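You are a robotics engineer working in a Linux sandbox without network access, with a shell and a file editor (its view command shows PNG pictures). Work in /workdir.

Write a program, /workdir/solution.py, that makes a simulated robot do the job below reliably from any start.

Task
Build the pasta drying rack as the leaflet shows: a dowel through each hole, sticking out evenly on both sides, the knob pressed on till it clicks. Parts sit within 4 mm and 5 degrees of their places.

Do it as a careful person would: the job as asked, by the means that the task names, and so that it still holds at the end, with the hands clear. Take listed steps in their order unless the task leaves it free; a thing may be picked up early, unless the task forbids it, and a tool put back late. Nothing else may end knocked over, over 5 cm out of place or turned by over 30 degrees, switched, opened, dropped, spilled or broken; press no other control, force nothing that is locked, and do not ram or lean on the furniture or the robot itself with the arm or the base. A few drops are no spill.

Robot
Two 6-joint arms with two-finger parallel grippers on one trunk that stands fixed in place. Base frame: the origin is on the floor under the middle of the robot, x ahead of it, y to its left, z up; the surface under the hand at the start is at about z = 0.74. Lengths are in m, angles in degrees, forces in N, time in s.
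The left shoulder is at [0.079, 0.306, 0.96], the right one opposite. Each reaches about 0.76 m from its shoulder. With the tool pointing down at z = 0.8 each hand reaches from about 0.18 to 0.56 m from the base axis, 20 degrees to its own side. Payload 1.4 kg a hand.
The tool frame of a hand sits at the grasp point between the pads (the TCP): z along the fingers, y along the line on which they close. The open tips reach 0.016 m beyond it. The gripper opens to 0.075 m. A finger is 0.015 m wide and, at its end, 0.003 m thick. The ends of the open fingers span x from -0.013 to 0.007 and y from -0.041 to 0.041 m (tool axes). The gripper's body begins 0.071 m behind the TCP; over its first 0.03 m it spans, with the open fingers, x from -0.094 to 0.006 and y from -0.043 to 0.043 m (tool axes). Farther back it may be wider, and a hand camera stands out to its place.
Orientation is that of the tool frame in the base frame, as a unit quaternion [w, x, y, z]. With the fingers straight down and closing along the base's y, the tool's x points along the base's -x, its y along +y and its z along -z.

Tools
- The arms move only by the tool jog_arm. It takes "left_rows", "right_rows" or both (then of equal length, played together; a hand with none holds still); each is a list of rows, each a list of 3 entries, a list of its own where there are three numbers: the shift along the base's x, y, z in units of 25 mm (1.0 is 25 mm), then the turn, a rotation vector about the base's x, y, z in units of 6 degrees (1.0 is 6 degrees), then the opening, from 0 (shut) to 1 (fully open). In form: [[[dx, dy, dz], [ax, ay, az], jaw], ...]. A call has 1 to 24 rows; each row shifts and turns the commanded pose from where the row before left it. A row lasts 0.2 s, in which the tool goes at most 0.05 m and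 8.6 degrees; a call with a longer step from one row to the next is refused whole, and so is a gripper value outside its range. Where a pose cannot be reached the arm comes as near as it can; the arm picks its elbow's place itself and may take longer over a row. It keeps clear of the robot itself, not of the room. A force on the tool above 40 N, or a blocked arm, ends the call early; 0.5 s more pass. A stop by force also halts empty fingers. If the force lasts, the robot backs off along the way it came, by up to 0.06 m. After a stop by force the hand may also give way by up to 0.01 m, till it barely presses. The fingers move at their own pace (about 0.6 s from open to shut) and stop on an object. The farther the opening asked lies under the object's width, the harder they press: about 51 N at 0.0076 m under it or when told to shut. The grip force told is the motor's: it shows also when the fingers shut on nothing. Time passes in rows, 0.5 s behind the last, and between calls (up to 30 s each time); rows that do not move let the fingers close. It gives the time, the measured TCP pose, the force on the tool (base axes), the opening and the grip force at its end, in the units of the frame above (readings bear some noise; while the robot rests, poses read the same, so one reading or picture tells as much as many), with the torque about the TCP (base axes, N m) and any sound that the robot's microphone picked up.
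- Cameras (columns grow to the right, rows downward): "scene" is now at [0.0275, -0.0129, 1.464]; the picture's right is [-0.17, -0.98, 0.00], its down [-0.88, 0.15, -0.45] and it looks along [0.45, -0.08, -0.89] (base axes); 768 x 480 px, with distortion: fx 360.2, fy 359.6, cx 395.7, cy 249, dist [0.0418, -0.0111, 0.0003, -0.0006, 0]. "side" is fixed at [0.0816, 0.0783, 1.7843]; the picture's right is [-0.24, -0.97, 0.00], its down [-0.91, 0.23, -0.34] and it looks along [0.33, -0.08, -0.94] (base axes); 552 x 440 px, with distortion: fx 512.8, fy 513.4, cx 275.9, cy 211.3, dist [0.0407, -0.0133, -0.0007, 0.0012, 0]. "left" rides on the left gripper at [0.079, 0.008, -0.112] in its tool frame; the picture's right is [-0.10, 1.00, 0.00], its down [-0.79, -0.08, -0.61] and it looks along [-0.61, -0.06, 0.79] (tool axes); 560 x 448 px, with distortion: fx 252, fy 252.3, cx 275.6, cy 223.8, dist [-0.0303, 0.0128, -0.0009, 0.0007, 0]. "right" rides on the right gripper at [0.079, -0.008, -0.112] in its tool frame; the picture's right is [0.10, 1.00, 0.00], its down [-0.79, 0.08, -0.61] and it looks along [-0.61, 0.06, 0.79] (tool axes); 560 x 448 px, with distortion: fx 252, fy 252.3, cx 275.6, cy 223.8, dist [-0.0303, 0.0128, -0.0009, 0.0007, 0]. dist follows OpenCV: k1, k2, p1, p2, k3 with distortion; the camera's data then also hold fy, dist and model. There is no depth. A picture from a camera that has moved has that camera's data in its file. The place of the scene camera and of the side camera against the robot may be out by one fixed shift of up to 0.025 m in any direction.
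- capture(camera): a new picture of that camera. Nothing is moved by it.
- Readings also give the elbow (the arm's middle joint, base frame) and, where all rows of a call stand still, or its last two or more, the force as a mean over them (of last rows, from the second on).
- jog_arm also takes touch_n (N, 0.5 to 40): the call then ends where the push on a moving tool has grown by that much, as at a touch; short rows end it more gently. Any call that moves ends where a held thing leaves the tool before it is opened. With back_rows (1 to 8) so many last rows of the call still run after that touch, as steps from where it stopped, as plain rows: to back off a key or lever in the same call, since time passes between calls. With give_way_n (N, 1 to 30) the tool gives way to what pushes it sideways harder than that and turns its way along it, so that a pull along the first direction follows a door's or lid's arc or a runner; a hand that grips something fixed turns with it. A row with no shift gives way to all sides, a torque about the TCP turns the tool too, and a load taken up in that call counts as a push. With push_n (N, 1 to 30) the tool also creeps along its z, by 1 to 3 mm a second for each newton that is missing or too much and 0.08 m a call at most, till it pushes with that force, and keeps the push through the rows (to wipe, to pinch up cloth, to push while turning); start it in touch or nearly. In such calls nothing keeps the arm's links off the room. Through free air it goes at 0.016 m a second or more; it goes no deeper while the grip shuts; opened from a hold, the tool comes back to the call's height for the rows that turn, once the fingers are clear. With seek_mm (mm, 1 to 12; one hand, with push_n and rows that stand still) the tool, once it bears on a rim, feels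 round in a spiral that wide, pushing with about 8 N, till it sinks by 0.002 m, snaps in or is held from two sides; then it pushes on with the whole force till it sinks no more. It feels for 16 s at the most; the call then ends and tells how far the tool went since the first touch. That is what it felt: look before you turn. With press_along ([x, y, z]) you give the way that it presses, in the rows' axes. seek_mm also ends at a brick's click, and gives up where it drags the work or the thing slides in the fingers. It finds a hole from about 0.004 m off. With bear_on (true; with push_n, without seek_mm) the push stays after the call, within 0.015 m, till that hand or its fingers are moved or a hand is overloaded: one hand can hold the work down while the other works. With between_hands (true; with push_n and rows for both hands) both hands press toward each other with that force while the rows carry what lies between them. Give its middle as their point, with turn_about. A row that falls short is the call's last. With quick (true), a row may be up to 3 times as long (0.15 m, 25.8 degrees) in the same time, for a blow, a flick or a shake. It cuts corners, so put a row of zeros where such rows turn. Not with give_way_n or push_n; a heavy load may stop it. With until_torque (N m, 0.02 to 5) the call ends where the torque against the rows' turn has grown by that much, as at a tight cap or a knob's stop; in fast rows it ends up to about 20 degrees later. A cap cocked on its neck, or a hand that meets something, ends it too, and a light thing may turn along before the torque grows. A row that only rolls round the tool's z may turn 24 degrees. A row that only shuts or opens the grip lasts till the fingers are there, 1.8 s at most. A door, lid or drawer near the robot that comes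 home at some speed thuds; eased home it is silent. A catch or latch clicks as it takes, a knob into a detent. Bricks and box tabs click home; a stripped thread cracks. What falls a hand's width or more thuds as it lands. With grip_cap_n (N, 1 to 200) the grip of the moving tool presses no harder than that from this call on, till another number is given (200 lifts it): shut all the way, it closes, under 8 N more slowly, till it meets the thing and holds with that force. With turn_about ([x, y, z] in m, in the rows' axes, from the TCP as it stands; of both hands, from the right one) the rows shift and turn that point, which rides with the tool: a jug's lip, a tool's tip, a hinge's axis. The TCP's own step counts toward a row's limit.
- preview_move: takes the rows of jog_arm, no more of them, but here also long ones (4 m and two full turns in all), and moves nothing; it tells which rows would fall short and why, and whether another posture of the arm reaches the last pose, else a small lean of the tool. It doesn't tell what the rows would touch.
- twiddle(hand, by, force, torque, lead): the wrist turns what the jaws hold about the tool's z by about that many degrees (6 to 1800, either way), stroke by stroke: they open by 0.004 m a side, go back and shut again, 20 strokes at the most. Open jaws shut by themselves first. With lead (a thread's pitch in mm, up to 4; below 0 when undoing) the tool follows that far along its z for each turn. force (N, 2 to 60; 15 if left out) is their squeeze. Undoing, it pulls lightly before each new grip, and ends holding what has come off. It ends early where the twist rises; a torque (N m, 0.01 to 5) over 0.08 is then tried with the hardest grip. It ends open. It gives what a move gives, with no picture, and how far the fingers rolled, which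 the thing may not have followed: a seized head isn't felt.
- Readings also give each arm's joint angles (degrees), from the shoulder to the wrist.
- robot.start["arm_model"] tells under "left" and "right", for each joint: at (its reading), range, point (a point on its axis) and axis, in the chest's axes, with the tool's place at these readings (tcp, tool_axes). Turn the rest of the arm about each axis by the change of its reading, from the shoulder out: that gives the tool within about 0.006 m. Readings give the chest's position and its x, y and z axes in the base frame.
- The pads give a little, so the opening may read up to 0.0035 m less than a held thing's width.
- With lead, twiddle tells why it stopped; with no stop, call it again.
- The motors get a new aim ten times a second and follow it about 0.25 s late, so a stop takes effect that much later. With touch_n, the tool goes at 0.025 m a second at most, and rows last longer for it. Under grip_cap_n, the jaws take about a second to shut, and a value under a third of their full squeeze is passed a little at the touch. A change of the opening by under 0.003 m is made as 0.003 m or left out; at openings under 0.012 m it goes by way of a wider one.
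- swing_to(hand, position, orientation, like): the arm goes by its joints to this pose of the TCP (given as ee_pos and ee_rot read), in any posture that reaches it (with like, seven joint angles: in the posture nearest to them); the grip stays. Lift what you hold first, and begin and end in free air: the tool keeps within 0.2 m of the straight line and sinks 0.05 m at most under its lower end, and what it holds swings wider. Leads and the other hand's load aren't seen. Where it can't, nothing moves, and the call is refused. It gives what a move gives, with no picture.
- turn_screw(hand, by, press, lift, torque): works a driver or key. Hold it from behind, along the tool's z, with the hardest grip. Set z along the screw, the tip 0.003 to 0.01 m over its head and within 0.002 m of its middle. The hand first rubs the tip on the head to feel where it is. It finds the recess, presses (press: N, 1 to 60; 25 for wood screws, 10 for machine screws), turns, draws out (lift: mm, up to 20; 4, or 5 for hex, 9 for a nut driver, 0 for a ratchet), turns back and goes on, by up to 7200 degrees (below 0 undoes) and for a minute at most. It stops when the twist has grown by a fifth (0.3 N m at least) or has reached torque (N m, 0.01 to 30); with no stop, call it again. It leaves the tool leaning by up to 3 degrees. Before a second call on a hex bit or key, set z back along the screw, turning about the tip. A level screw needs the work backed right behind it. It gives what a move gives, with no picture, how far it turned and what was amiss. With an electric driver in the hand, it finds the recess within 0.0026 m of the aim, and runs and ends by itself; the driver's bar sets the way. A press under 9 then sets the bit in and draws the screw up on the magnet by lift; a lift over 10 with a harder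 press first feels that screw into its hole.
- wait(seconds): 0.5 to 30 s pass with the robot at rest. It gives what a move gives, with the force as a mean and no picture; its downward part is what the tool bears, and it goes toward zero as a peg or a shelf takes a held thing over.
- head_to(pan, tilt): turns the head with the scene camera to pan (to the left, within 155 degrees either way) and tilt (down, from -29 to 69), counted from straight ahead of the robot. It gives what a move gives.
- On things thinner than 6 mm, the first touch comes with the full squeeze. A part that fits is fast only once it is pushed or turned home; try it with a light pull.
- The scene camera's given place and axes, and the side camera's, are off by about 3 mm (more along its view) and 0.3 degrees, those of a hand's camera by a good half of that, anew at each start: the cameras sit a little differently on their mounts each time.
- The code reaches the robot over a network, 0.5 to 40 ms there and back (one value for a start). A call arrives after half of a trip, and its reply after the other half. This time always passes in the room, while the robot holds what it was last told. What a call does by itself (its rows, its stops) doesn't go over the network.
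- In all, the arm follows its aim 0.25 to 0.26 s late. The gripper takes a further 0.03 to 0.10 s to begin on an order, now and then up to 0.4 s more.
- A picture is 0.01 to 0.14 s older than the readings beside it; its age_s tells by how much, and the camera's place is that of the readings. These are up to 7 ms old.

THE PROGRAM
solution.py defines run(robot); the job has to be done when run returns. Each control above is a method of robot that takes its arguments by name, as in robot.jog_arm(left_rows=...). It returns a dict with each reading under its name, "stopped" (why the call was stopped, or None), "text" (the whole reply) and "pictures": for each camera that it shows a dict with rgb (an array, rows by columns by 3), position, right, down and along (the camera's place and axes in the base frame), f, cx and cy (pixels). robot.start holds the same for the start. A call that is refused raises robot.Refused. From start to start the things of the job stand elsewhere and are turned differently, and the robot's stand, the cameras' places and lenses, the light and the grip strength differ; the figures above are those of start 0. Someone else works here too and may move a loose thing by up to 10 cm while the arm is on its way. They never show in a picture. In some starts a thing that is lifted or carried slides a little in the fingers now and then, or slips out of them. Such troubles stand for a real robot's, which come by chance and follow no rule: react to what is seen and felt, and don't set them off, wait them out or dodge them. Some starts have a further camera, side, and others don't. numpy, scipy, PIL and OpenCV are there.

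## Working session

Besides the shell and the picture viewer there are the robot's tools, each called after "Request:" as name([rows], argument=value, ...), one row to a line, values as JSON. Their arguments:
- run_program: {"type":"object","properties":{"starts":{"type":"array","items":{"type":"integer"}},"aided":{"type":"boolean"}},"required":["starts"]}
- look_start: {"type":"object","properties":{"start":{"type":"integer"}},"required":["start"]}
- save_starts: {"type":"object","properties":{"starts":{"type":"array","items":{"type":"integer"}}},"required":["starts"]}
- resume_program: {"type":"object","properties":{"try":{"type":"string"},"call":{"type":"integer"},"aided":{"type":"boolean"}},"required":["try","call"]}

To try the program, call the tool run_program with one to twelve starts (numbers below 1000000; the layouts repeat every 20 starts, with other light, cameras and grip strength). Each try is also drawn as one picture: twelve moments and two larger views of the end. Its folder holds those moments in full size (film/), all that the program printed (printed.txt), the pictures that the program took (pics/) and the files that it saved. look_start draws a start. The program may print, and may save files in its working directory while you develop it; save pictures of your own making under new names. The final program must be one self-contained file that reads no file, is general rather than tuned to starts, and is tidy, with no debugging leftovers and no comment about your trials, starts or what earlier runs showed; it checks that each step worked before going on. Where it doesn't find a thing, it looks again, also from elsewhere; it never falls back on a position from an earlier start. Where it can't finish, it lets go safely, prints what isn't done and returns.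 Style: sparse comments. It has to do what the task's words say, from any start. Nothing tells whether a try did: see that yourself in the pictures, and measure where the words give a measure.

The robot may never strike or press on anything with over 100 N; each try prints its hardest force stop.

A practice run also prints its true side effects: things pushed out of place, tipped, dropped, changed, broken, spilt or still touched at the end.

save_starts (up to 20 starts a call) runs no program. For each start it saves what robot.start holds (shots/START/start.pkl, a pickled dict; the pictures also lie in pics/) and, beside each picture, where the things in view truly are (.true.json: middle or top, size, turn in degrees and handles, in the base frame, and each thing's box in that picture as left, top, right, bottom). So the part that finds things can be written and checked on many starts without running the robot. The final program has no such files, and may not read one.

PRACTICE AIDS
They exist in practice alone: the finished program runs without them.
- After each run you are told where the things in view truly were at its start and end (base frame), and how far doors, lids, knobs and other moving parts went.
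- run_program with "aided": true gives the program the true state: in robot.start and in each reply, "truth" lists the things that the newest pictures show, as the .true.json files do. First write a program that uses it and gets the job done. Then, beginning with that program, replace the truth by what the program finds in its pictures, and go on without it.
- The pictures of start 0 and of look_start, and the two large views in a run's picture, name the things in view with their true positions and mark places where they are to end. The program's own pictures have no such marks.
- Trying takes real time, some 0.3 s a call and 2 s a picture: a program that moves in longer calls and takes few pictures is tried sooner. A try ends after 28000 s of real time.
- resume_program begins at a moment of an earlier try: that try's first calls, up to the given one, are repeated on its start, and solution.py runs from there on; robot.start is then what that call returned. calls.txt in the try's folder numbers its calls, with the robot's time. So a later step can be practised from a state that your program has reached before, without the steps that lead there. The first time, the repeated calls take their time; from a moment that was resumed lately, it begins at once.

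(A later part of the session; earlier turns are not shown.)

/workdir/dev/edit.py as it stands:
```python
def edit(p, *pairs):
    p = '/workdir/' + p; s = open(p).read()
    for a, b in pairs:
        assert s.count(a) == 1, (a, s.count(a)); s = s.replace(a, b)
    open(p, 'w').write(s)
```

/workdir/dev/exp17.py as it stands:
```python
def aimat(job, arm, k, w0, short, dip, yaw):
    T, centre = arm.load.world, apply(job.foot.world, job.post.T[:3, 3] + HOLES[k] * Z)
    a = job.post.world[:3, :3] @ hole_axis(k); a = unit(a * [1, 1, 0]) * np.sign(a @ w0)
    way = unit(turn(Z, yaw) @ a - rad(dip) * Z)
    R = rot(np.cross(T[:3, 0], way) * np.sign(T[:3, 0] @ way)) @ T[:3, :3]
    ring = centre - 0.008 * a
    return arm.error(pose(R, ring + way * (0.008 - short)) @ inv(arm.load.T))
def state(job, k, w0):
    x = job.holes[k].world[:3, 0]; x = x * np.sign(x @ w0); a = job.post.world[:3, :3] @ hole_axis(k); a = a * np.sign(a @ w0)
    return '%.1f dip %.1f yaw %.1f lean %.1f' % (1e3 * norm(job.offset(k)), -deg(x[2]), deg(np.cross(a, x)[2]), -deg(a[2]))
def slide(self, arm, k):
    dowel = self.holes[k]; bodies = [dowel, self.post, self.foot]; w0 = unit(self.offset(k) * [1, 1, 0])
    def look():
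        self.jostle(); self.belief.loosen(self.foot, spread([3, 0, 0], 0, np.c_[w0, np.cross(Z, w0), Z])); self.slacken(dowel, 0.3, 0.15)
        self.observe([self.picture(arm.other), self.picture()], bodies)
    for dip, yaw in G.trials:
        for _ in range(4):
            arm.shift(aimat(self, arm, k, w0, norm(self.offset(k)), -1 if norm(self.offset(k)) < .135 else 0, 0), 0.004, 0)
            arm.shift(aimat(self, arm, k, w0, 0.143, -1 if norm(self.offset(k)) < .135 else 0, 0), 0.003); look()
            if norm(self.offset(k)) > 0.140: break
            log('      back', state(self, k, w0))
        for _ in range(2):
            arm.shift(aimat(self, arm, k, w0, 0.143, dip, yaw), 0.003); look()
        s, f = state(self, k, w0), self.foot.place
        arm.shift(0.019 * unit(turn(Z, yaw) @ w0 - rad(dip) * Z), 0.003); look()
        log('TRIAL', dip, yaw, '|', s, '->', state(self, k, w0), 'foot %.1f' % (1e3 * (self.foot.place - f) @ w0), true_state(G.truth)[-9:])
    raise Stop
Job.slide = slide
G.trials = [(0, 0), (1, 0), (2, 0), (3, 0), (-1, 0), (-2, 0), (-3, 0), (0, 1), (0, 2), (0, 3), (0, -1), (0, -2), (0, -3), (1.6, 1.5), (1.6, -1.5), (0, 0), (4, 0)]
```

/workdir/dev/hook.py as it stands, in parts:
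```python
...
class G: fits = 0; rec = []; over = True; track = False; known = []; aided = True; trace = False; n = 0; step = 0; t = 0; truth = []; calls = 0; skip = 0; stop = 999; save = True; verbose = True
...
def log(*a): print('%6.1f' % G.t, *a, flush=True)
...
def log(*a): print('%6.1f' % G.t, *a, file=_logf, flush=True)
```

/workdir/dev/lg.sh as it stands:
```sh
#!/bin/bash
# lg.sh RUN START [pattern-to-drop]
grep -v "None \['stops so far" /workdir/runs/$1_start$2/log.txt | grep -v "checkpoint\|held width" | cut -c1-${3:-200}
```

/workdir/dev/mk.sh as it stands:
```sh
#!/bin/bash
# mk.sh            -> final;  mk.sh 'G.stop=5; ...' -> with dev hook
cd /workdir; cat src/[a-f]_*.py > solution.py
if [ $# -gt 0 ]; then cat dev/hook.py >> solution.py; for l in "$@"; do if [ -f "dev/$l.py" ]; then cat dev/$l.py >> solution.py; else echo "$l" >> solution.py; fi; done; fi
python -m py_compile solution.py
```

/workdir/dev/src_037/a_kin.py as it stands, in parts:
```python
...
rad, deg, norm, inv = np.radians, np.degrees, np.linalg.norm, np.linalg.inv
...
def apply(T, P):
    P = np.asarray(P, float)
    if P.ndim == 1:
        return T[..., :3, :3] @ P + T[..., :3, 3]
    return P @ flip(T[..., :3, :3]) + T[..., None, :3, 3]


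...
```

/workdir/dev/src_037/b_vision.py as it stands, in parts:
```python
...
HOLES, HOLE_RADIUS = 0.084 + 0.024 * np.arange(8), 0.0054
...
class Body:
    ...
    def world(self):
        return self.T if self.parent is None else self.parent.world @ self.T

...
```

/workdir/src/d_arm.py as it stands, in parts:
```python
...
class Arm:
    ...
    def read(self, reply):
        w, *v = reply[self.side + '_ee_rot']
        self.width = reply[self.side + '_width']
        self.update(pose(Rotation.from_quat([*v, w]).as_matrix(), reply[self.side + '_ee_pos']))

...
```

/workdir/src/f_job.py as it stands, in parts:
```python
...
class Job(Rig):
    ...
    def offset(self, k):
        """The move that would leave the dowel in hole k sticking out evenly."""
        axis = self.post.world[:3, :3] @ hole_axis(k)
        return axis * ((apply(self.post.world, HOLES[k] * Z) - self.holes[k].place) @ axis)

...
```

```bash
cd /workdir; dev/lg.sh 039 32 260 | grep "TRIAL\|back\|TROUBLE\|entered"
```

```text
 250.8  entered [-95.8 -97.5   2.1   0.3  -0.5   0.1]
 259.2 TRIAL 0 0 | 142.7 dip -0.0 yaw 0.4 lean 0.1 -> 124.0 dip -0.2 yaw 0.6 lean 0.1 foot 0.1  0:-123.1
 268.9 TRIAL 1 0 | 142.9 dip 0.9 yaw 0.1 lean 0.1 -> 125.6 dip 1.0 yaw 0.3 lean 0.1 foot 0.0  0:-124.5
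 279.0 TRIAL 2 0 | 142.5 dip 2.1 yaw -0.0 lean 0.1 -> 125.3 dip 2.1 yaw 0.9 lean 0.5 foot 0.1  0:-125.2
 289.7 TRIAL 3 0 | 143.2 dip 3.2 yaw 0.2 lean 0.1 -> 127.1 dip 3.2 yaw -0.1 lean 1.4 foot 0.1  0:-127.4
 299.5 TRIAL -1 0 | 143.0 dip -0.9 yaw -0.3 lean 0.1 -> 125.8 dip -1.6 yaw 0.5 lean 0.1 foot 0.2  0:-125.3
 308.9 TRIAL -2 0 | 143.5 dip -2.1 yaw -0.1 lean 0.0 -> 132.0 dip -1.8 yaw -0.1 lean 0.5 foot 1.6  0:-133.0
 312.2       back 139.2 dip -0.9 yaw 0.4 lean -1.7
 314.8       back 139.6 dip -0.0 yaw 0.3 lean -1.6
 317.0       back 139.8 dip 0.2 yaw 0.2 lean -1.6
 319.2       back 140.0 dip 0.0 yaw 0.2 lean -1.4
 325.7 TRIAL -3 0 | 140.1 dip -3.2 yaw -0.2 lean -1.8 -> 136.2 dip -2.5 yaw -0.6 lean -0.0 foot 4.4  0:-137.4
 328.7       back 139.9 dip -0.9 yaw -0.2 lean -0.1
 337.0 TRIAL 0 1 | 140.2 dip 0.2 yaw 1.0 lean -1.8 -> 136.8 dip 0.4 yaw 0.9 lean 1.8 foot 2.7  0:-138.7
 346.2 TRIAL 0 2 | 140.6 dip -0.0 yaw 2.0 lean -1.2 -> 137.0 dip 0.5 yaw 2.3 lean 1.8 foot 4.9  0:-139.3
 355.6 TRIAL 0 3 | 140.3 dip -0.1 yaw 3.3 lean -1.3 -> 136.6 dip -0.1 yaw 3.5 lean 1.8 foot 5.2  0:-138.6
 364.9 TRIAL 0 -1 | 139.6 dip -0.3 yaw -0.7 lean -1.6 -> 136.6 dip 0.6 yaw -0.9 lean 1.8 foot 5.2  0:-138.8
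 373.7 TRIAL 0 -2 | 140.3 dip -0.1 yaw -1.6 lean -1.2 -> 136.7 dip 0.7 yaw -1.5 lean 1.8 foot 5.7  0:-138.3
 383.1 TRIAL 0 -3 | 140.4 dip 0.1 yaw -2.0 lean -0.7 -> 136.5 dip 0.9 yaw -1.9 lean 1.6 foot 4.8  0:-138.2
 392.4 TRIAL 1.6 1.5 | 140.6 dip 1.7 yaw 1.6 lean -0.8 -> 137.1 dip 2.3 yaw 1.8 lean 1.8 foot 5.5  0:-138.1
 401.9 TRIAL 1.6 -1.5 | 140.6 dip 1.7 yaw -1.5 lean -0.6 -> 137.2 dip 1.8 yaw -1.8 lean 1.6 foot 5.9  0:-138.0
 411.0 TRIAL 0 0 | 141.2 dip -0.2 yaw 0.1 lean -1.1 -> 137.4 dip 0.5 yaw 0.2 lean 1.7 foot 5.4  0:-138.1
 420.4 TRIAL 4 0 | 141.8 dip 3.8 yaw -0.2 lean 1.0 -> 137.4 dip 4.3 yaw -0.2 lean 2.1 foot 2.8  0:-138.7
```

```bash
cd /workdir; python - <<'E'
exec(open('dev/edit.py').read())
edit('dev/exp17.py',
("    return '%.1f dip %.1f yaw %.1f lean %.1f' % (1e3 * norm(job.offset(k)), -deg(x[2]), deg(np.cross(a, x)[2]), -deg(a[2]))",
"""    arm = [m for m in job.arms if m.load][0]; F = np.array([w0, np.cross(Z, w0), Z]); hole = apply(job.post.world, HOLES[k] * Z)
    wind = apply(arm.aim @ inv(arm.told), hole) - hole; D = job.holes[k].place; off = D + x * ((hole - D) @ x) - hole
    return '%.1f dip %.1f yaw %.1f lean %.1f/%.1f off %s wind %s' % (1e3 * norm(job.offset(k)), -deg(x[2]), deg(np.cross(a, x)[2]), -deg(a[2]), deg(job.post.world[:3, 2] @ F[1]), (F[1:] @ off * 1e3).round(1), (F @ wind * 1e3).round(0))"""),
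("G.trials = [(0, 0), (1, 0), (2, 0), (3, 0), (-1, 0), (-2, 0), (-3, 0), (0, 1), (0, 2), (0, 3), (0, -1), (0, -2), (0, -3), (1.6, 1.5), (1.6, -1.5), (0, 0), (4, 0)]",
"G.trials = [(0, 0), (1, 0), (2, 0), (3, 0), (-1, 0), (-2, 0), (-3, 0), (0, 1), (0, 0), (0, -1), (0, 0)]"))
E
dev/mk.sh 'G.verbose=False; G.skip=7; G.stop=9; G.run="037_start32"' exp17
```

```text
(no output)
```

Request:
resume_program(try="037_start32", call=115, aided=true)

```text
start 32: the program ran to its end; ended at 383 s after 237 calls; force stops 0; side effects: none; picture: runs/040_start32/film.png
truly, at the start (base frame, m): rack foot middle [0.462, 0.044, 0.755], turned 157.0 degrees; rack post middle [0.363, 0.175, 0.754], turned -90.0 degrees; long dowel middle [0.425, 0.377, 0.757], turned 3.0 degrees; long dowel middle [0.427, 0.337, 0.757], turned 3.0 degrees; long dowel middle [0.398, -0.174, 0.757], turned -1.0 degrees; long dowel middle [0.397, -0.214, 0.757], turned -1.0 degrees; long dowel middle [0.43, 0.297, 0.757], turned 3.0 degrees; long dowel middle [0.432, 0.258, 0.757], turned 3.0 degrees; long dowel middle [0.396, -0.254, 0.757], turned -1.0 degrees; long dowel middle [0.396, -0.293, 0.757], turned -1.0 degrees; red knob middle [0.312, -0.045, 0.756], turned 155.0 degrees; dowel rest middle [0.428, 0.317, 0.748], turned -87.0 degrees; dowel rest middle [0.397, -0.234, 0.748], turned -91.0 degrees; long peppermint stick middle [0.515, 0.446, 0.758], turned -90.0 degrees; leaflet middle [0.694, 0.04, 0.873], turned -90.0 degrees; short peppermint stick middle [0.32, 0.562, 0.769], turned -90.0 degrees
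truly, at the end (base frame, m): rack foot middle [0.462, 0.03, 0.755], turned -137.0 degrees; rack post middle [0.459, 0.028, 0.889], turned -137.0 degrees; long dowel middle [0.425, 0.377, 0.757], turned 3.0 degrees; long dowel middle [0.427, 0.337, 0.757], turned 3.0 degrees; long dowel middle [0.398, -0.174, 0.757], turned -1.0 degrees; long dowel middle [0.397, -0.214, 0.757], turned -1.0 degrees; long dowel middle [0.429, 0.297, 0.757], turned 3.0 degrees; long dowel middle [0.36, -0.063, 0.824], turned -138.0 degrees; long dowel middle [0.396, -0.254, 0.757], turned -1.0 degrees; long dowel middle [0.396, -0.293, 0.757], turned -1.0 degrees; red knob middle [0.312, -0.045, 0.756], turned 155.0 degrees; dowel rest middle [0.397, -0.234, 0.748], turned -91.0 degrees; leaflet middle [0.694, 0.04, 0.873], turned -90.0 degrees; dowel rest middle [0.428, 0.318, 0.748], turned -87.0 degrees
```

```bash
cd /workdir; dev/lg.sh 040 32 260 | grep "TRIAL\|back\|TROUBLE\|entered"
```

```text
 242.0  entered [-96.1 -95.7   0.5   1.7  -0.7  -0. ]
 250.2 TRIAL 0 0 | 142.9 dip 0.0 yaw 0.4 lean 0.1/-0.1 off [ 0.5 -0.2] wind [-0. -3.  2.] -> 124.3 dip -0.5 yaw 0.5 lean 0.1/-0.1 off [1.1 0.4] wind [ 0. -3.  1.] foot -0.0  0:-124.5
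 259.7 TRIAL 1 0 | 142.6 dip 1.2 yaw 0.1 lean 0.1/-0.1 off [ 0.4 -0.1] wind [-1. -4.  1.] -> 125.2 dip 1.4 yaw 0.4 lean 0.1/-0.1 off [1.1 0. ] wind [ 1. -4.  1.] foot 0.0  0:-125.2
 270.1 TRIAL 2 0 | 144.1 dip 1.9 yaw 0.1 lean 0.1/-0.1 off [ 0.2 -0.4] wind [ 0. -2.  1.] -> 126.1 dip 2.1 yaw 0.4 lean 0.3/-0.1 off [ 1.3 -0.2] wind [ 1. -4.  1.] foot 0.2  0:-126.7
 273.9       back 126.7 dip -1.4 yaw 0.9 lean -1.4/-0.1 off [0.8 0.2] wind [-4. -5. -1.]
 283.9 TRIAL 3 0 | 143.5 dip 3.4 yaw -0.0 lean 0.0/-0.6 off [ 0.4 -0.7] wind [ 0. -3.  2.] -> 135.5 dip 4.0 yaw 0.0 lean 1.8/-0.3 off [ 0.4 -0.7] wind [ 5. -1.  4.] foot 3.1  0:-137.4
 287.5       back 139.0 dip -0.6 yaw 0.0 lean -1.3/-1.0 off [1.2 0.5] wind [ 1. -2.  3.]
 289.9       back 139.0 dip -0.1 yaw 0.2 lean -1.5/-1.1 off [1.4 0.1] wind [-2. -3.  1.]
 292.3       back 139.2 dip 0.0 yaw -0.0 lean -1.7/-1.0 off [1.2 0.1] wind [-2. -3.  0.]
 294.5       back 139.5 dip 0.1 yaw -0.2 lean -1.8/-0.8 off [1.1 0.1] wind [-2. -4.  1.]
 300.4 TRIAL -1 0 | 139.6 dip -1.1 yaw -0.0 lean -1.8/-0.8 off [1.2 0.2] wind [-4. -5.  0.] -> 135.7 dip -0.4 yaw -0.4 lean 1.7/-1.2 off [-0.3 -2.8] wind [ 5. -1.  5.] foot 1.7  0:-138.1
 303.3       back 139.1 dip 0.1 yaw -0.4 lean -1.0/-1.2 off [1.4 0.1] wind [ 0. -1.  4.]
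 305.7       back 139.1 dip 0.1 yaw 0.1 lean -1.4/-1.2 off [1.3 0.1] wind [-1. -2.  2.]
 307.9       back 139.4 dip 0.0 yaw 0.0 lean -1.6/-1.1 off [ 1.5 -0. ] wind [-1. -3.  2.]
 310.1       back 139.2 dip -0.0 yaw 0.1 lean -1.7/-1.2 off [ 1.1 -0.1] wind [-1. -3.  2.]
 316.2 TRIAL -2 0 | 139.8 dip -2.2 yaw -0.2 lean -1.8/-1.1 off [1.1 0.3] wind [-2. -4. -1.] -> 135.5 dip -1.1 yaw -0.7 lean 0.9/-1.4 off [-0.8 -3.9] wind [6. 1. 7.] foot 2.6  0:-137.4
 319.8       back 139.6 dip 0.2 yaw -0.0 lean -0.6/-1.3 off [1.7 0.4] wind [ 2. -1.  2.]
 322.2       back 139.8 dip -0.2 yaw -0.2 lean -1.6/-1.2 off [1.4 0.3] wind [ 1. -1.  1.]
 324.6       back 139.4 dip -0.0 yaw 0.2 lean -1.5/-0.9 off [1.5 0.1] wind [-1. -3. -1.]
 327.0       back 139.8 dip 0.2 yaw -0.0 lean -1.6/-0.9 off [ 0.9 -0.1] wind [-2. -3. -0.]
 333.4 TRIAL -3 0 | 140.2 dip -3.0 yaw -0.1 lean -1.8/-1.2 off [1.2 0.5] wind [-3. -5. -2.] -> 135.6 dip -2.7 yaw -0.3 lean 0.2/-1.0 off [0.9 0.1] wind [ 5. -1.  7.] foot 3.6  0:-136.7
 336.8       back 139.5 dip -0.6 yaw -0.2 lean -0.2/-0.9 off [1.3 0.2] wind [ 2. -1.  1.]
 339.2       back 139.7 dip -0.1 yaw 0.2 lean -1.3/-0.8 off [1.2 0. ] wind [-1. -3. -1.]
 341.6       back 140.0 dip 0.1 yaw 0.3 lean -1.6/-0.6 off [ 0.8 -0.3] wind [-2. -3. -1.]
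 343.8       back 139.6 dip 0.0 yaw 0.3 lean -1.8/-0.4 off [ 0.7 -0.2] wind [-1. -3. -0.]
 349.7 TRIAL 0 1 | 139.7 dip 0.2 yaw 1.1 lean -1.8/-0.6 off [0.8 0. ] wind [-2. -4. -1.] -> 136.2 dip 0.8 yaw 0.5 lean 1.7/-0.9 off [-0.5 -3. ] wind [ 6. -0.  4.] foot 2.5  0:-138.0
 352.5       back 139.8 dip 0.1 yaw -0.2 lean -0.5/-0.8 off [1.3 0.3] wind [ 3. -1.  4.]
 354.8       back 139.8 dip -0.1 yaw -0.0 lean -1.3/-0.7 off [1.3 0.1] wind [ 1. -2.  2.]
 362.6 TRIAL 0 0 | 140.0 dip 0.1 yaw 0.1 lean -1.6/-0.8 off [ 1.  -0.1] wind [-1. -4. -0.] -> 136.6 dip 0.6 yaw -0.2 lean 1.7/-0.9 off [-0.4 -2.9] wind [ 6. -1.  5.] foot 3.7  0:-138.1
 371.0 TRIAL 0 -1 | 140.0 dip -0.1 yaw -0.7 lean -1.4/-0.5 off [ 1.2 -0. ] wind [-0. -3.  2.] -> 136.9 dip 0.7 yaw -1.0 lean 1.7/-0.7 off [ 0.4 -0.9] wind [ 6. -1.  6.] foot 5.6  0:-138.3
 379.5 TRIAL 0 0 | 140.3 dip 0.0 yaw 0.3 lean -1.3/-0.8 off [1.6 0.2] wind [ 0. -3.  2.] -> 137.2 dip 0.5 yaw 0.3 lean 1.7/-1.0 off [ 0.5 -0.8] wind [ 7. -0.  5.] foot 5.1  0:-137.4
```

```bash
cd /workdir; python - <<'E'
exec(open('dev/edit.py').read())
edit('dev/exp17.py',
("    ring = centre - 0.008 * a\n","    ring = centre - 0.008 * a + G.dy * np.cross(Z, a) / 1000 + G.dz * Z / 1000\n"),
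("    for dip, yaw in G.trials:\n","    for dip, yaw, dy, dz in G.trials:\n        G.dy = G.dz = 0\n"),
("        for _ in range(2):\n","        G.dy, G.dz = dy, dz\n        for _ in range(2):\n"),
("log('TRIAL', dip, yaw,","log('TRIAL', dip, yaw, dy, dz,"),
("> 0.140: break","> 0.1385: break"),
("G.trials = [(0, 0), (1, 0), (2, 0), (3, 0), (-1, 0), (-2, 0), (-3, 0), (0, 1), (0, 0), (0, -1), (0, 0)]",
"G.trials = [(0, 0, 0, 0), (0, 0, 2, 0), (0, 0, 0, 0), (0, 0, -2, 0), (0, 0, 0, 0), (0, 0, 0, 2), (0, 0, 0, -2), (0, 0, 0, 0), (3.3, 0, 0, 0), (0, 0, 0, 0), (0, 0, 1, 0), (0, 0, 2, 0), (0, 0, 3, 0), (0, 0, 0, 1.5), (0, 0, 0, -1.5), (0, 0, -1.5, 0), (0, 0, 0, 0)]"))
E
dev/mk.sh 'G.verbose=False; G.skip=7; G.stop=9; G.run="037_start32"' exp17
```

```text
(no output)
```

Request:
resume_program(try="037_start32", call=115, aided=true)

```text
start 32: the program ran to its end; ended at 549 s after 400 calls; force stops 0; side effects: rack dowel is still touched; picture: runs/041_start32/film.png
truly, at the start (base frame, m): rack foot middle [0.462, 0.044, 0.755], turned 157.0 degrees; rack post middle [0.363, 0.175, 0.754], turned -90.0 degrees; long dowel middle [0.425, 0.377, 0.757], turned 3.0 degrees; long dowel middle [0.427, 0.337, 0.757], turned 3.0 degrees; long dowel middle [0.398, -0.174, 0.757], turned -1.0 degrees; long dowel middle [0.397, -0.214, 0.757], turned -1.0 degrees; long dowel middle [0.43, 0.297, 0.757], turned 3.0 degrees; long dowel middle [0.432, 0.258, 0.757], turned 3.0 degrees; long dowel middle [0.396, -0.254, 0.757], turned -1.0 degrees; long dowel middle [0.396, -0.293, 0.757], turned -1.0 degrees; red knob middle [0.312, -0.045, 0.756], turned 155.0 degrees; dowel rest middle [0.428, 0.317, 0.748], turned -87.0 degrees; dowel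 rest middle [0.397, -0.234, 0.748], turned -91.0 degrees; long peppermint stick middle [0.515, 0.446, 0.758], turned -90.0 degrees; leaflet middle [0.694, 0.04, 0.873], turned -90.0 degrees; short peppermint stick middle [0.32, 0.562, 0.769], turned -90.0 degrees
truly, at the end (base frame, m): rack foot middle [0.365, -0.064, 0.755], turned -135.0 degrees; rack post middle [0.359, -0.064, 0.89], turned -134.0 degrees; long dowel middle [0.424, 0.378, 0.757], turned 4.0 degrees; long dowel middle [0.427, 0.338, 0.757], turned 4.0 degrees; long dowel middle [0.397, -0.177, 0.757], turned 0.0 degrees; long dowel middle [0.396, -0.216, 0.757], turned 0.0 degrees; long dowel middle [0.429, 0.298, 0.757], turned 4.0 degrees; long dowel middle [0.266, -0.162, 0.831], turned -134.0 degrees; long dowel middle [0.396, -0.256, 0.757], turned 0.0 degrees; long dowel middle [0.396, -0.295, 0.757], turned 0.0 degrees; red knob middle [0.259, -0.101, 0.756], turned 150.0 degrees; dowel rest middle [0.396, -0.236, 0.748], turned -90.0 degrees; short peppermint stick middle [0.32, 0.562, 0.769], turned -90.0 degrees; gingerbread man middle [0.295, 0.618, 0.778], turned -90.0 degrees; short peppermint stick middle [0.37, 0.562, 0.769], turned -90.0 degrees; fir tree cookie middle [0.345, 0.618, 0.779], turned -90.0 degrees
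Stopped because there is no place to put the dowel down. Not done: hole 1 has no dowel; hole 2 has no dowel; hole 3 has no dowel; hole 4 has no dowel; hole 5 has no dowel; hole 6 has no dowel; hole 7 has no dowel; hole 8 has no dowel; the knob is not on; the right hand found no safe place to let go.
```

```bash
cd /workdir; dev/lg.sh 041 32 260 | grep "TRIAL\|back\|TROUBLE\|entered"
```

```text
 253.9  entered [-94.9 -98.5   1.2   0.9  -0.5   0.2]
 261.9 TRIAL 0 0 0 0 | 141.3 dip -0.6 yaw 0.2 lean 0.1/-0.1 off [ 0.9 -0.3] wind [-0. -1.  2.] -> 122.9 dip -0.7 yaw 0.3 lean 0.1/0.2 off [1.2 0. ] wind [ 0. -1.  1.] foot 0.1  0:-123.1
 271.6 TRIAL 0 0 2 0 | 142.4 dip -0.4 yaw -0.0 lean 0.1/0.3 off [1.2 0.3] wind [-1. -2.  1.] -> 125.7 dip -0.2 yaw -0.4 lean 0.1/-0.0 off [1.2 0.4] wind [ 1. -1.  1.] foot -0.0  0:-126.0
 275.0       back 132.5 dip -1.6 yaw 0.4 lean -1.7/-0.3 off [1.1 0.9] wind [-3. -3. -2.]
 278.0       back 132.9 dip -1.1 yaw 0.0 lean -1.3/-0.5 off [1.3 0.7] wind [-6. -6. -3.]
 280.8       back 133.0 dip -1.0 yaw 0.1 lean -1.4/-0.7 off [0.9 0.6] wind [-6. -7. -5.]
 283.6       back 132.9 dip -1.1 yaw -0.1 lean -1.7/-0.8 off [0.7 0.5] wind [-7. -6. -5.]
 290.1 TRIAL 0 0 0 0 | 133.2 dip 0.5 yaw -0.4 lean -0.5/-1.0 off [ 0.4 -0.2] wind [-6. -5. -6.] -> 128.6 dip 1.8 yaw -0.8 lean 1.7/-0.9 off [-1.6 -4.1] wind [ 4. -0.  3.] foot 1.1  0:-130.9
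 293.7       back 132.3 dip -2.9 yaw 0.7 lean -1.8/-1.2 off [4.  7.5] wind [-3. -1. -2.]
 296.9       back 133.2 dip -1.3 yaw 0.2 lean -2.0/-1.1 off [0.8 0.4] wind [-6. -4. -9.]
 299.4       back 132.9 dip -0.8 yaw -0.2 lean -1.9/-1.0 off [ 0.5 -0.1] wind [-6. -2. -5.]
 302.0       back 132.7 dip -1.0 yaw -0.4 lean -2.0/-0.9 off [0.5 0.2] wind [-4. -2. -5.]
 308.4 TRIAL 0 0 -2 0 | 133.2 dip 0.2 yaw -0.2 lean -1.1/-1.0 off [ 0.5 -0.5] wind [-7. -6. -5.] -> 128.8 dip 2.0 yaw -0.8 lean 1.6/-0.9 off [-2.9 -7.1] wind [ 4. -1.  2.] foot -0.1  0:-130.1
 311.7       back 132.2 dip -2.9 yaw 0.4 lean -2.0/-1.0 off [3.9 7.2] wind [-2. -2. -1.]
 314.7       back 133.1 dip -1.3 yaw 0.1 lean -2.0/-1.1 off [1.  1.4] wind [-7. -5. -7.]
 317.3       back 132.9 dip -0.8 yaw -0.6 lean -2.0/-0.8 off [-0.1 -0.4] wind [-8. -3. -6.]
 319.8       back 133.1 dip -0.9 yaw -0.3 lean -2.0/-0.8 off [ 0.1 -0.4] wind [-13.  -2.  -5.]
 326.2 TRIAL 0 0 0 0 | 132.9 dip -0.3 yaw -0.4 lean -1.9/-0.7 off [-0.  -0.7] wind [-22.  -1.  -6.] -> 128.7 dip 1.8 yaw -0.9 lean 1.4/-0.3 off [-3.7 -8.7] wind [-11.   3.   2.] foot 0.0  0:-130.8
 329.6       back 132.2 dip -1.3 yaw 0.2 lean -0.3/-0.6 off [0.8 1. ] wind [-20.   3.   4.]
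 332.3       back 132.0 dip -1.1 yaw -0.0 lean -0.3/-0.1 off [0.3 0.3] wind [-30.   1.   1.]
 337.4 TROUBLE the left arm was stopped: out of reach @ ['thread:1768', 'centre:1748', 'slide:2073', 'shift:890', 'play:885']
 390.4       back 129.9 dip -1.6 yaw 0.4 lean -1.9/-0.1 off [0.6 1.1] wind [-4.  3. -1.]
 393.4       back 129.7 dip -1.2 yaw 0.3 lean -1.8/-0.1 off [0.8 1.3] wind [-5.  2. -4.]
 396.3       back 130.2 dip -1.2 yaw 0.1 lean -1.9/-0.2 off [0.7 1. ] wind [-6.  1. -5.]
 399.1       back 130.1 dip -1.4 yaw 0.0 lean -1.9/-0.3 off [0.2 1.4] wind [-6.  0. -7.]
 405.7 TRIAL 0 0 0 0 | 143.7 dip 0.1 yaw -0.1 lean -0.2/-0.7 off [-0.3 -0.4] wind [-3.  0. -6.] -> 130.0 dip 0.1 yaw -0.5 lean 0.1/-0.2 off [-0.5  0.3] wind [ 1. -2. -2.] foot -0.0  0:-129.4
 414.9 TRIAL 0 0 2 0 | 142.6 dip -0.1 yaw -0.2 lean -0.1/-0.2 off [0.6 0.7] wind [-1.  1. -1.] -> 127.3 dip 0.6 yaw -0.1 lean 0.1/0.1 off [ 0.4 -1.3] wind [2. 1. 1.] foot 0.1  0:-127.3
 424.1 TRIAL 0 0 0 0 | 144.1 dip 0.0 yaw -0.1 lean 0.1/-0.1 off [ 0.  -0.1] wind [1. 1. 0.] -> 126.2 dip 0.3 yaw -0.2 lean 0.1/0.8 off [-0.4 -1. ] wind [2. 1. 1.] foot -0.1  0:-125.9
 433.4 TRIAL 0 0 -2 0 | 141.3 dip 0.3 yaw 0.5 lean -1.2/-0.3 off [-0.2 -0.9] wind [ 1. -1.  2.] -> 125.9 dip 0.6 yaw 0.3 lean 0.1/0.1 off [-0.7 -1.5] wind [3. 0. 2.] foot -0.1  0:-125.9
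 436.8       back 138.2 dip -1.3 yaw 0.0 lean -1.5/1.1 off [-1.4  0.8] wind [-0.  4.  2.]
 445.0 TRIAL 0 0 0 0 | 143.6 dip 0.3 yaw -0.2 lean 0.1/0.6 off [-1.2 -1.3] wind [2. 1. 2.] -> 125.4 dip 0.4 yaw -0.1 lean 0.2/1.4 off [-0.9 -1.7] wind [2. 1. 3.] foot -0.0  0:-125.9
 454.3 TRIAL 0 0 0 2 | 141.6 dip 0.3 yaw 0.4 lean -0.9/1.5 off [-0.6  1.2] wind [1. 1. 3.] -> 126.6 dip 1.0 yaw -0.1 lean -0.0/1.6 off [ 0.1 -1.1] wind [3. 2. 5.] foot -0.1  0:-126.6
 463.4 TRIAL 0 0 0 -2 | 141.5 dip -0.1 yaw 0.1 lean 0.1/1.4 off [-0.9 -1.5] wind [-0.  0. -0.] -> 125.8 dip 0.2 yaw -0.4 lean 0.1/1.5 off [-1.3 -2.8] wind [ 3. -0.  3.] foot 0.0  0:-126.6
 472.5 TRIAL 0 0 0 0 | 140.3 dip 0.4 yaw 0.1 lean -1.3/1.6 off [-1.2 -1.1] wind [1. 2. 2.] -> 124.7 dip 1.1 yaw -0.2 lean -0.5/1.6 off [-0.6 -3.5] wind [3. 2. 4.] foot -0.1  0:-124.5
 482.7 TRIAL 3.3 0 0 0 | 140.9 dip 3.5 yaw 0.3 lean -1.3/1.5 off [-1.5 -1.1] wind [1. 4. 2.] -> 129.4 dip 3.8 yaw -0.4 lean 1.0/1.7 off [-1.5 -2. ] wind [5. 3. 4.] foot 0.0  0:-130.1
 487.0       back 136.9 dip -1.3 yaw 0.6 lean -1.7/1.6 off [-1.5  0.5] wind [1. 6. 6.]
 495.2 TRIAL 0 0 0 0 | 141.0 dip 0.2 yaw 0.1 lean -1.7/1.6 off [-1.4 -1.1] wind [1. 4. 4.] -> 126.9 dip 0.8 yaw -0.2 lean -0.6/1.6 off [-0.8 -3.7] wind [4. 4. 6.] foot -0.0  0:-126.6
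 498.6       back 137.2 dip -1.9 yaw 0.6 lean -1.7/1.6 off [-1.4  2.1] wind [2. 6. 7.]
 507.2 TRIAL 0 0 1 0 | 140.2 dip 0.3 yaw 0.3 lean -1.5/1.6 off [-1.  -1.5] wind [1. 2. 4.] -> 125.9 dip 0.8 yaw -0.6 lean -0.5/1.7 off [-1.5 -3.3] wind [3. 2. 7.] foot -0.1  0:-125.2
 510.9       back 136.8 dip -1.2 yaw 0.6 lean -1.7/1.6 off [-2.   0.8] wind [1. 6. 8.]
 513.7       back 138.3 dip -0.5 yaw 0.1 lean -1.6/1.6 off [-1.5  0.3] wind [-1.  4.  6.]
 521.5 TRIAL 0 0 2 0 | 139.8 dip 1.1 yaw 0.0 lean -1.7/1.6 off [-2.4 -4. ] wind [-3.  8.  8.] -> 126.2 dip 1.3 yaw -0.5 lean -0.6/1.7 off [-2.6 -4.9] wind [-1.  7. 10.] foot -0.2  0:-125.2
 525.2       back 137.4 dip -1.6 yaw 0.7 lean -1.7/1.7 off [-1.5  3.3] wind [-3. 13. 12.]
 528.0       back 135.6 dip -0.3 yaw 0.3 lean -1.6/1.7 off [-1.1  0.5] wind [-8. 10.  7.]
 530.5       back 135.3 dip 0.1 yaw 0.0 lean -1.6/1.7 off [-1.5 -1.7] wind [-12.   7.   8.]
 533.6 TROUBLE the right arm was stopped: out of reach @ ['thread:1774', 'centre:1759', 'shift:890', 'play:885']
 540.5 TROUBLE there is no place to put the dowel down @ ['thread:1764', 'clear_knob:1641', 'empty_hands:1476', 'set_aside:1470']
 543.4 TROUBLE there is no place to put the dowel down @ ['thread:1764', 'clear_knob:1641', 'empty_hands:1476', 'set_aside:1470']
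 546.2 TROUBLE there is no place to put the dowel down @ ['thread:1764', 'clear_knob:1641', 'empty_hands:1476', 'set_aside:1470']
```

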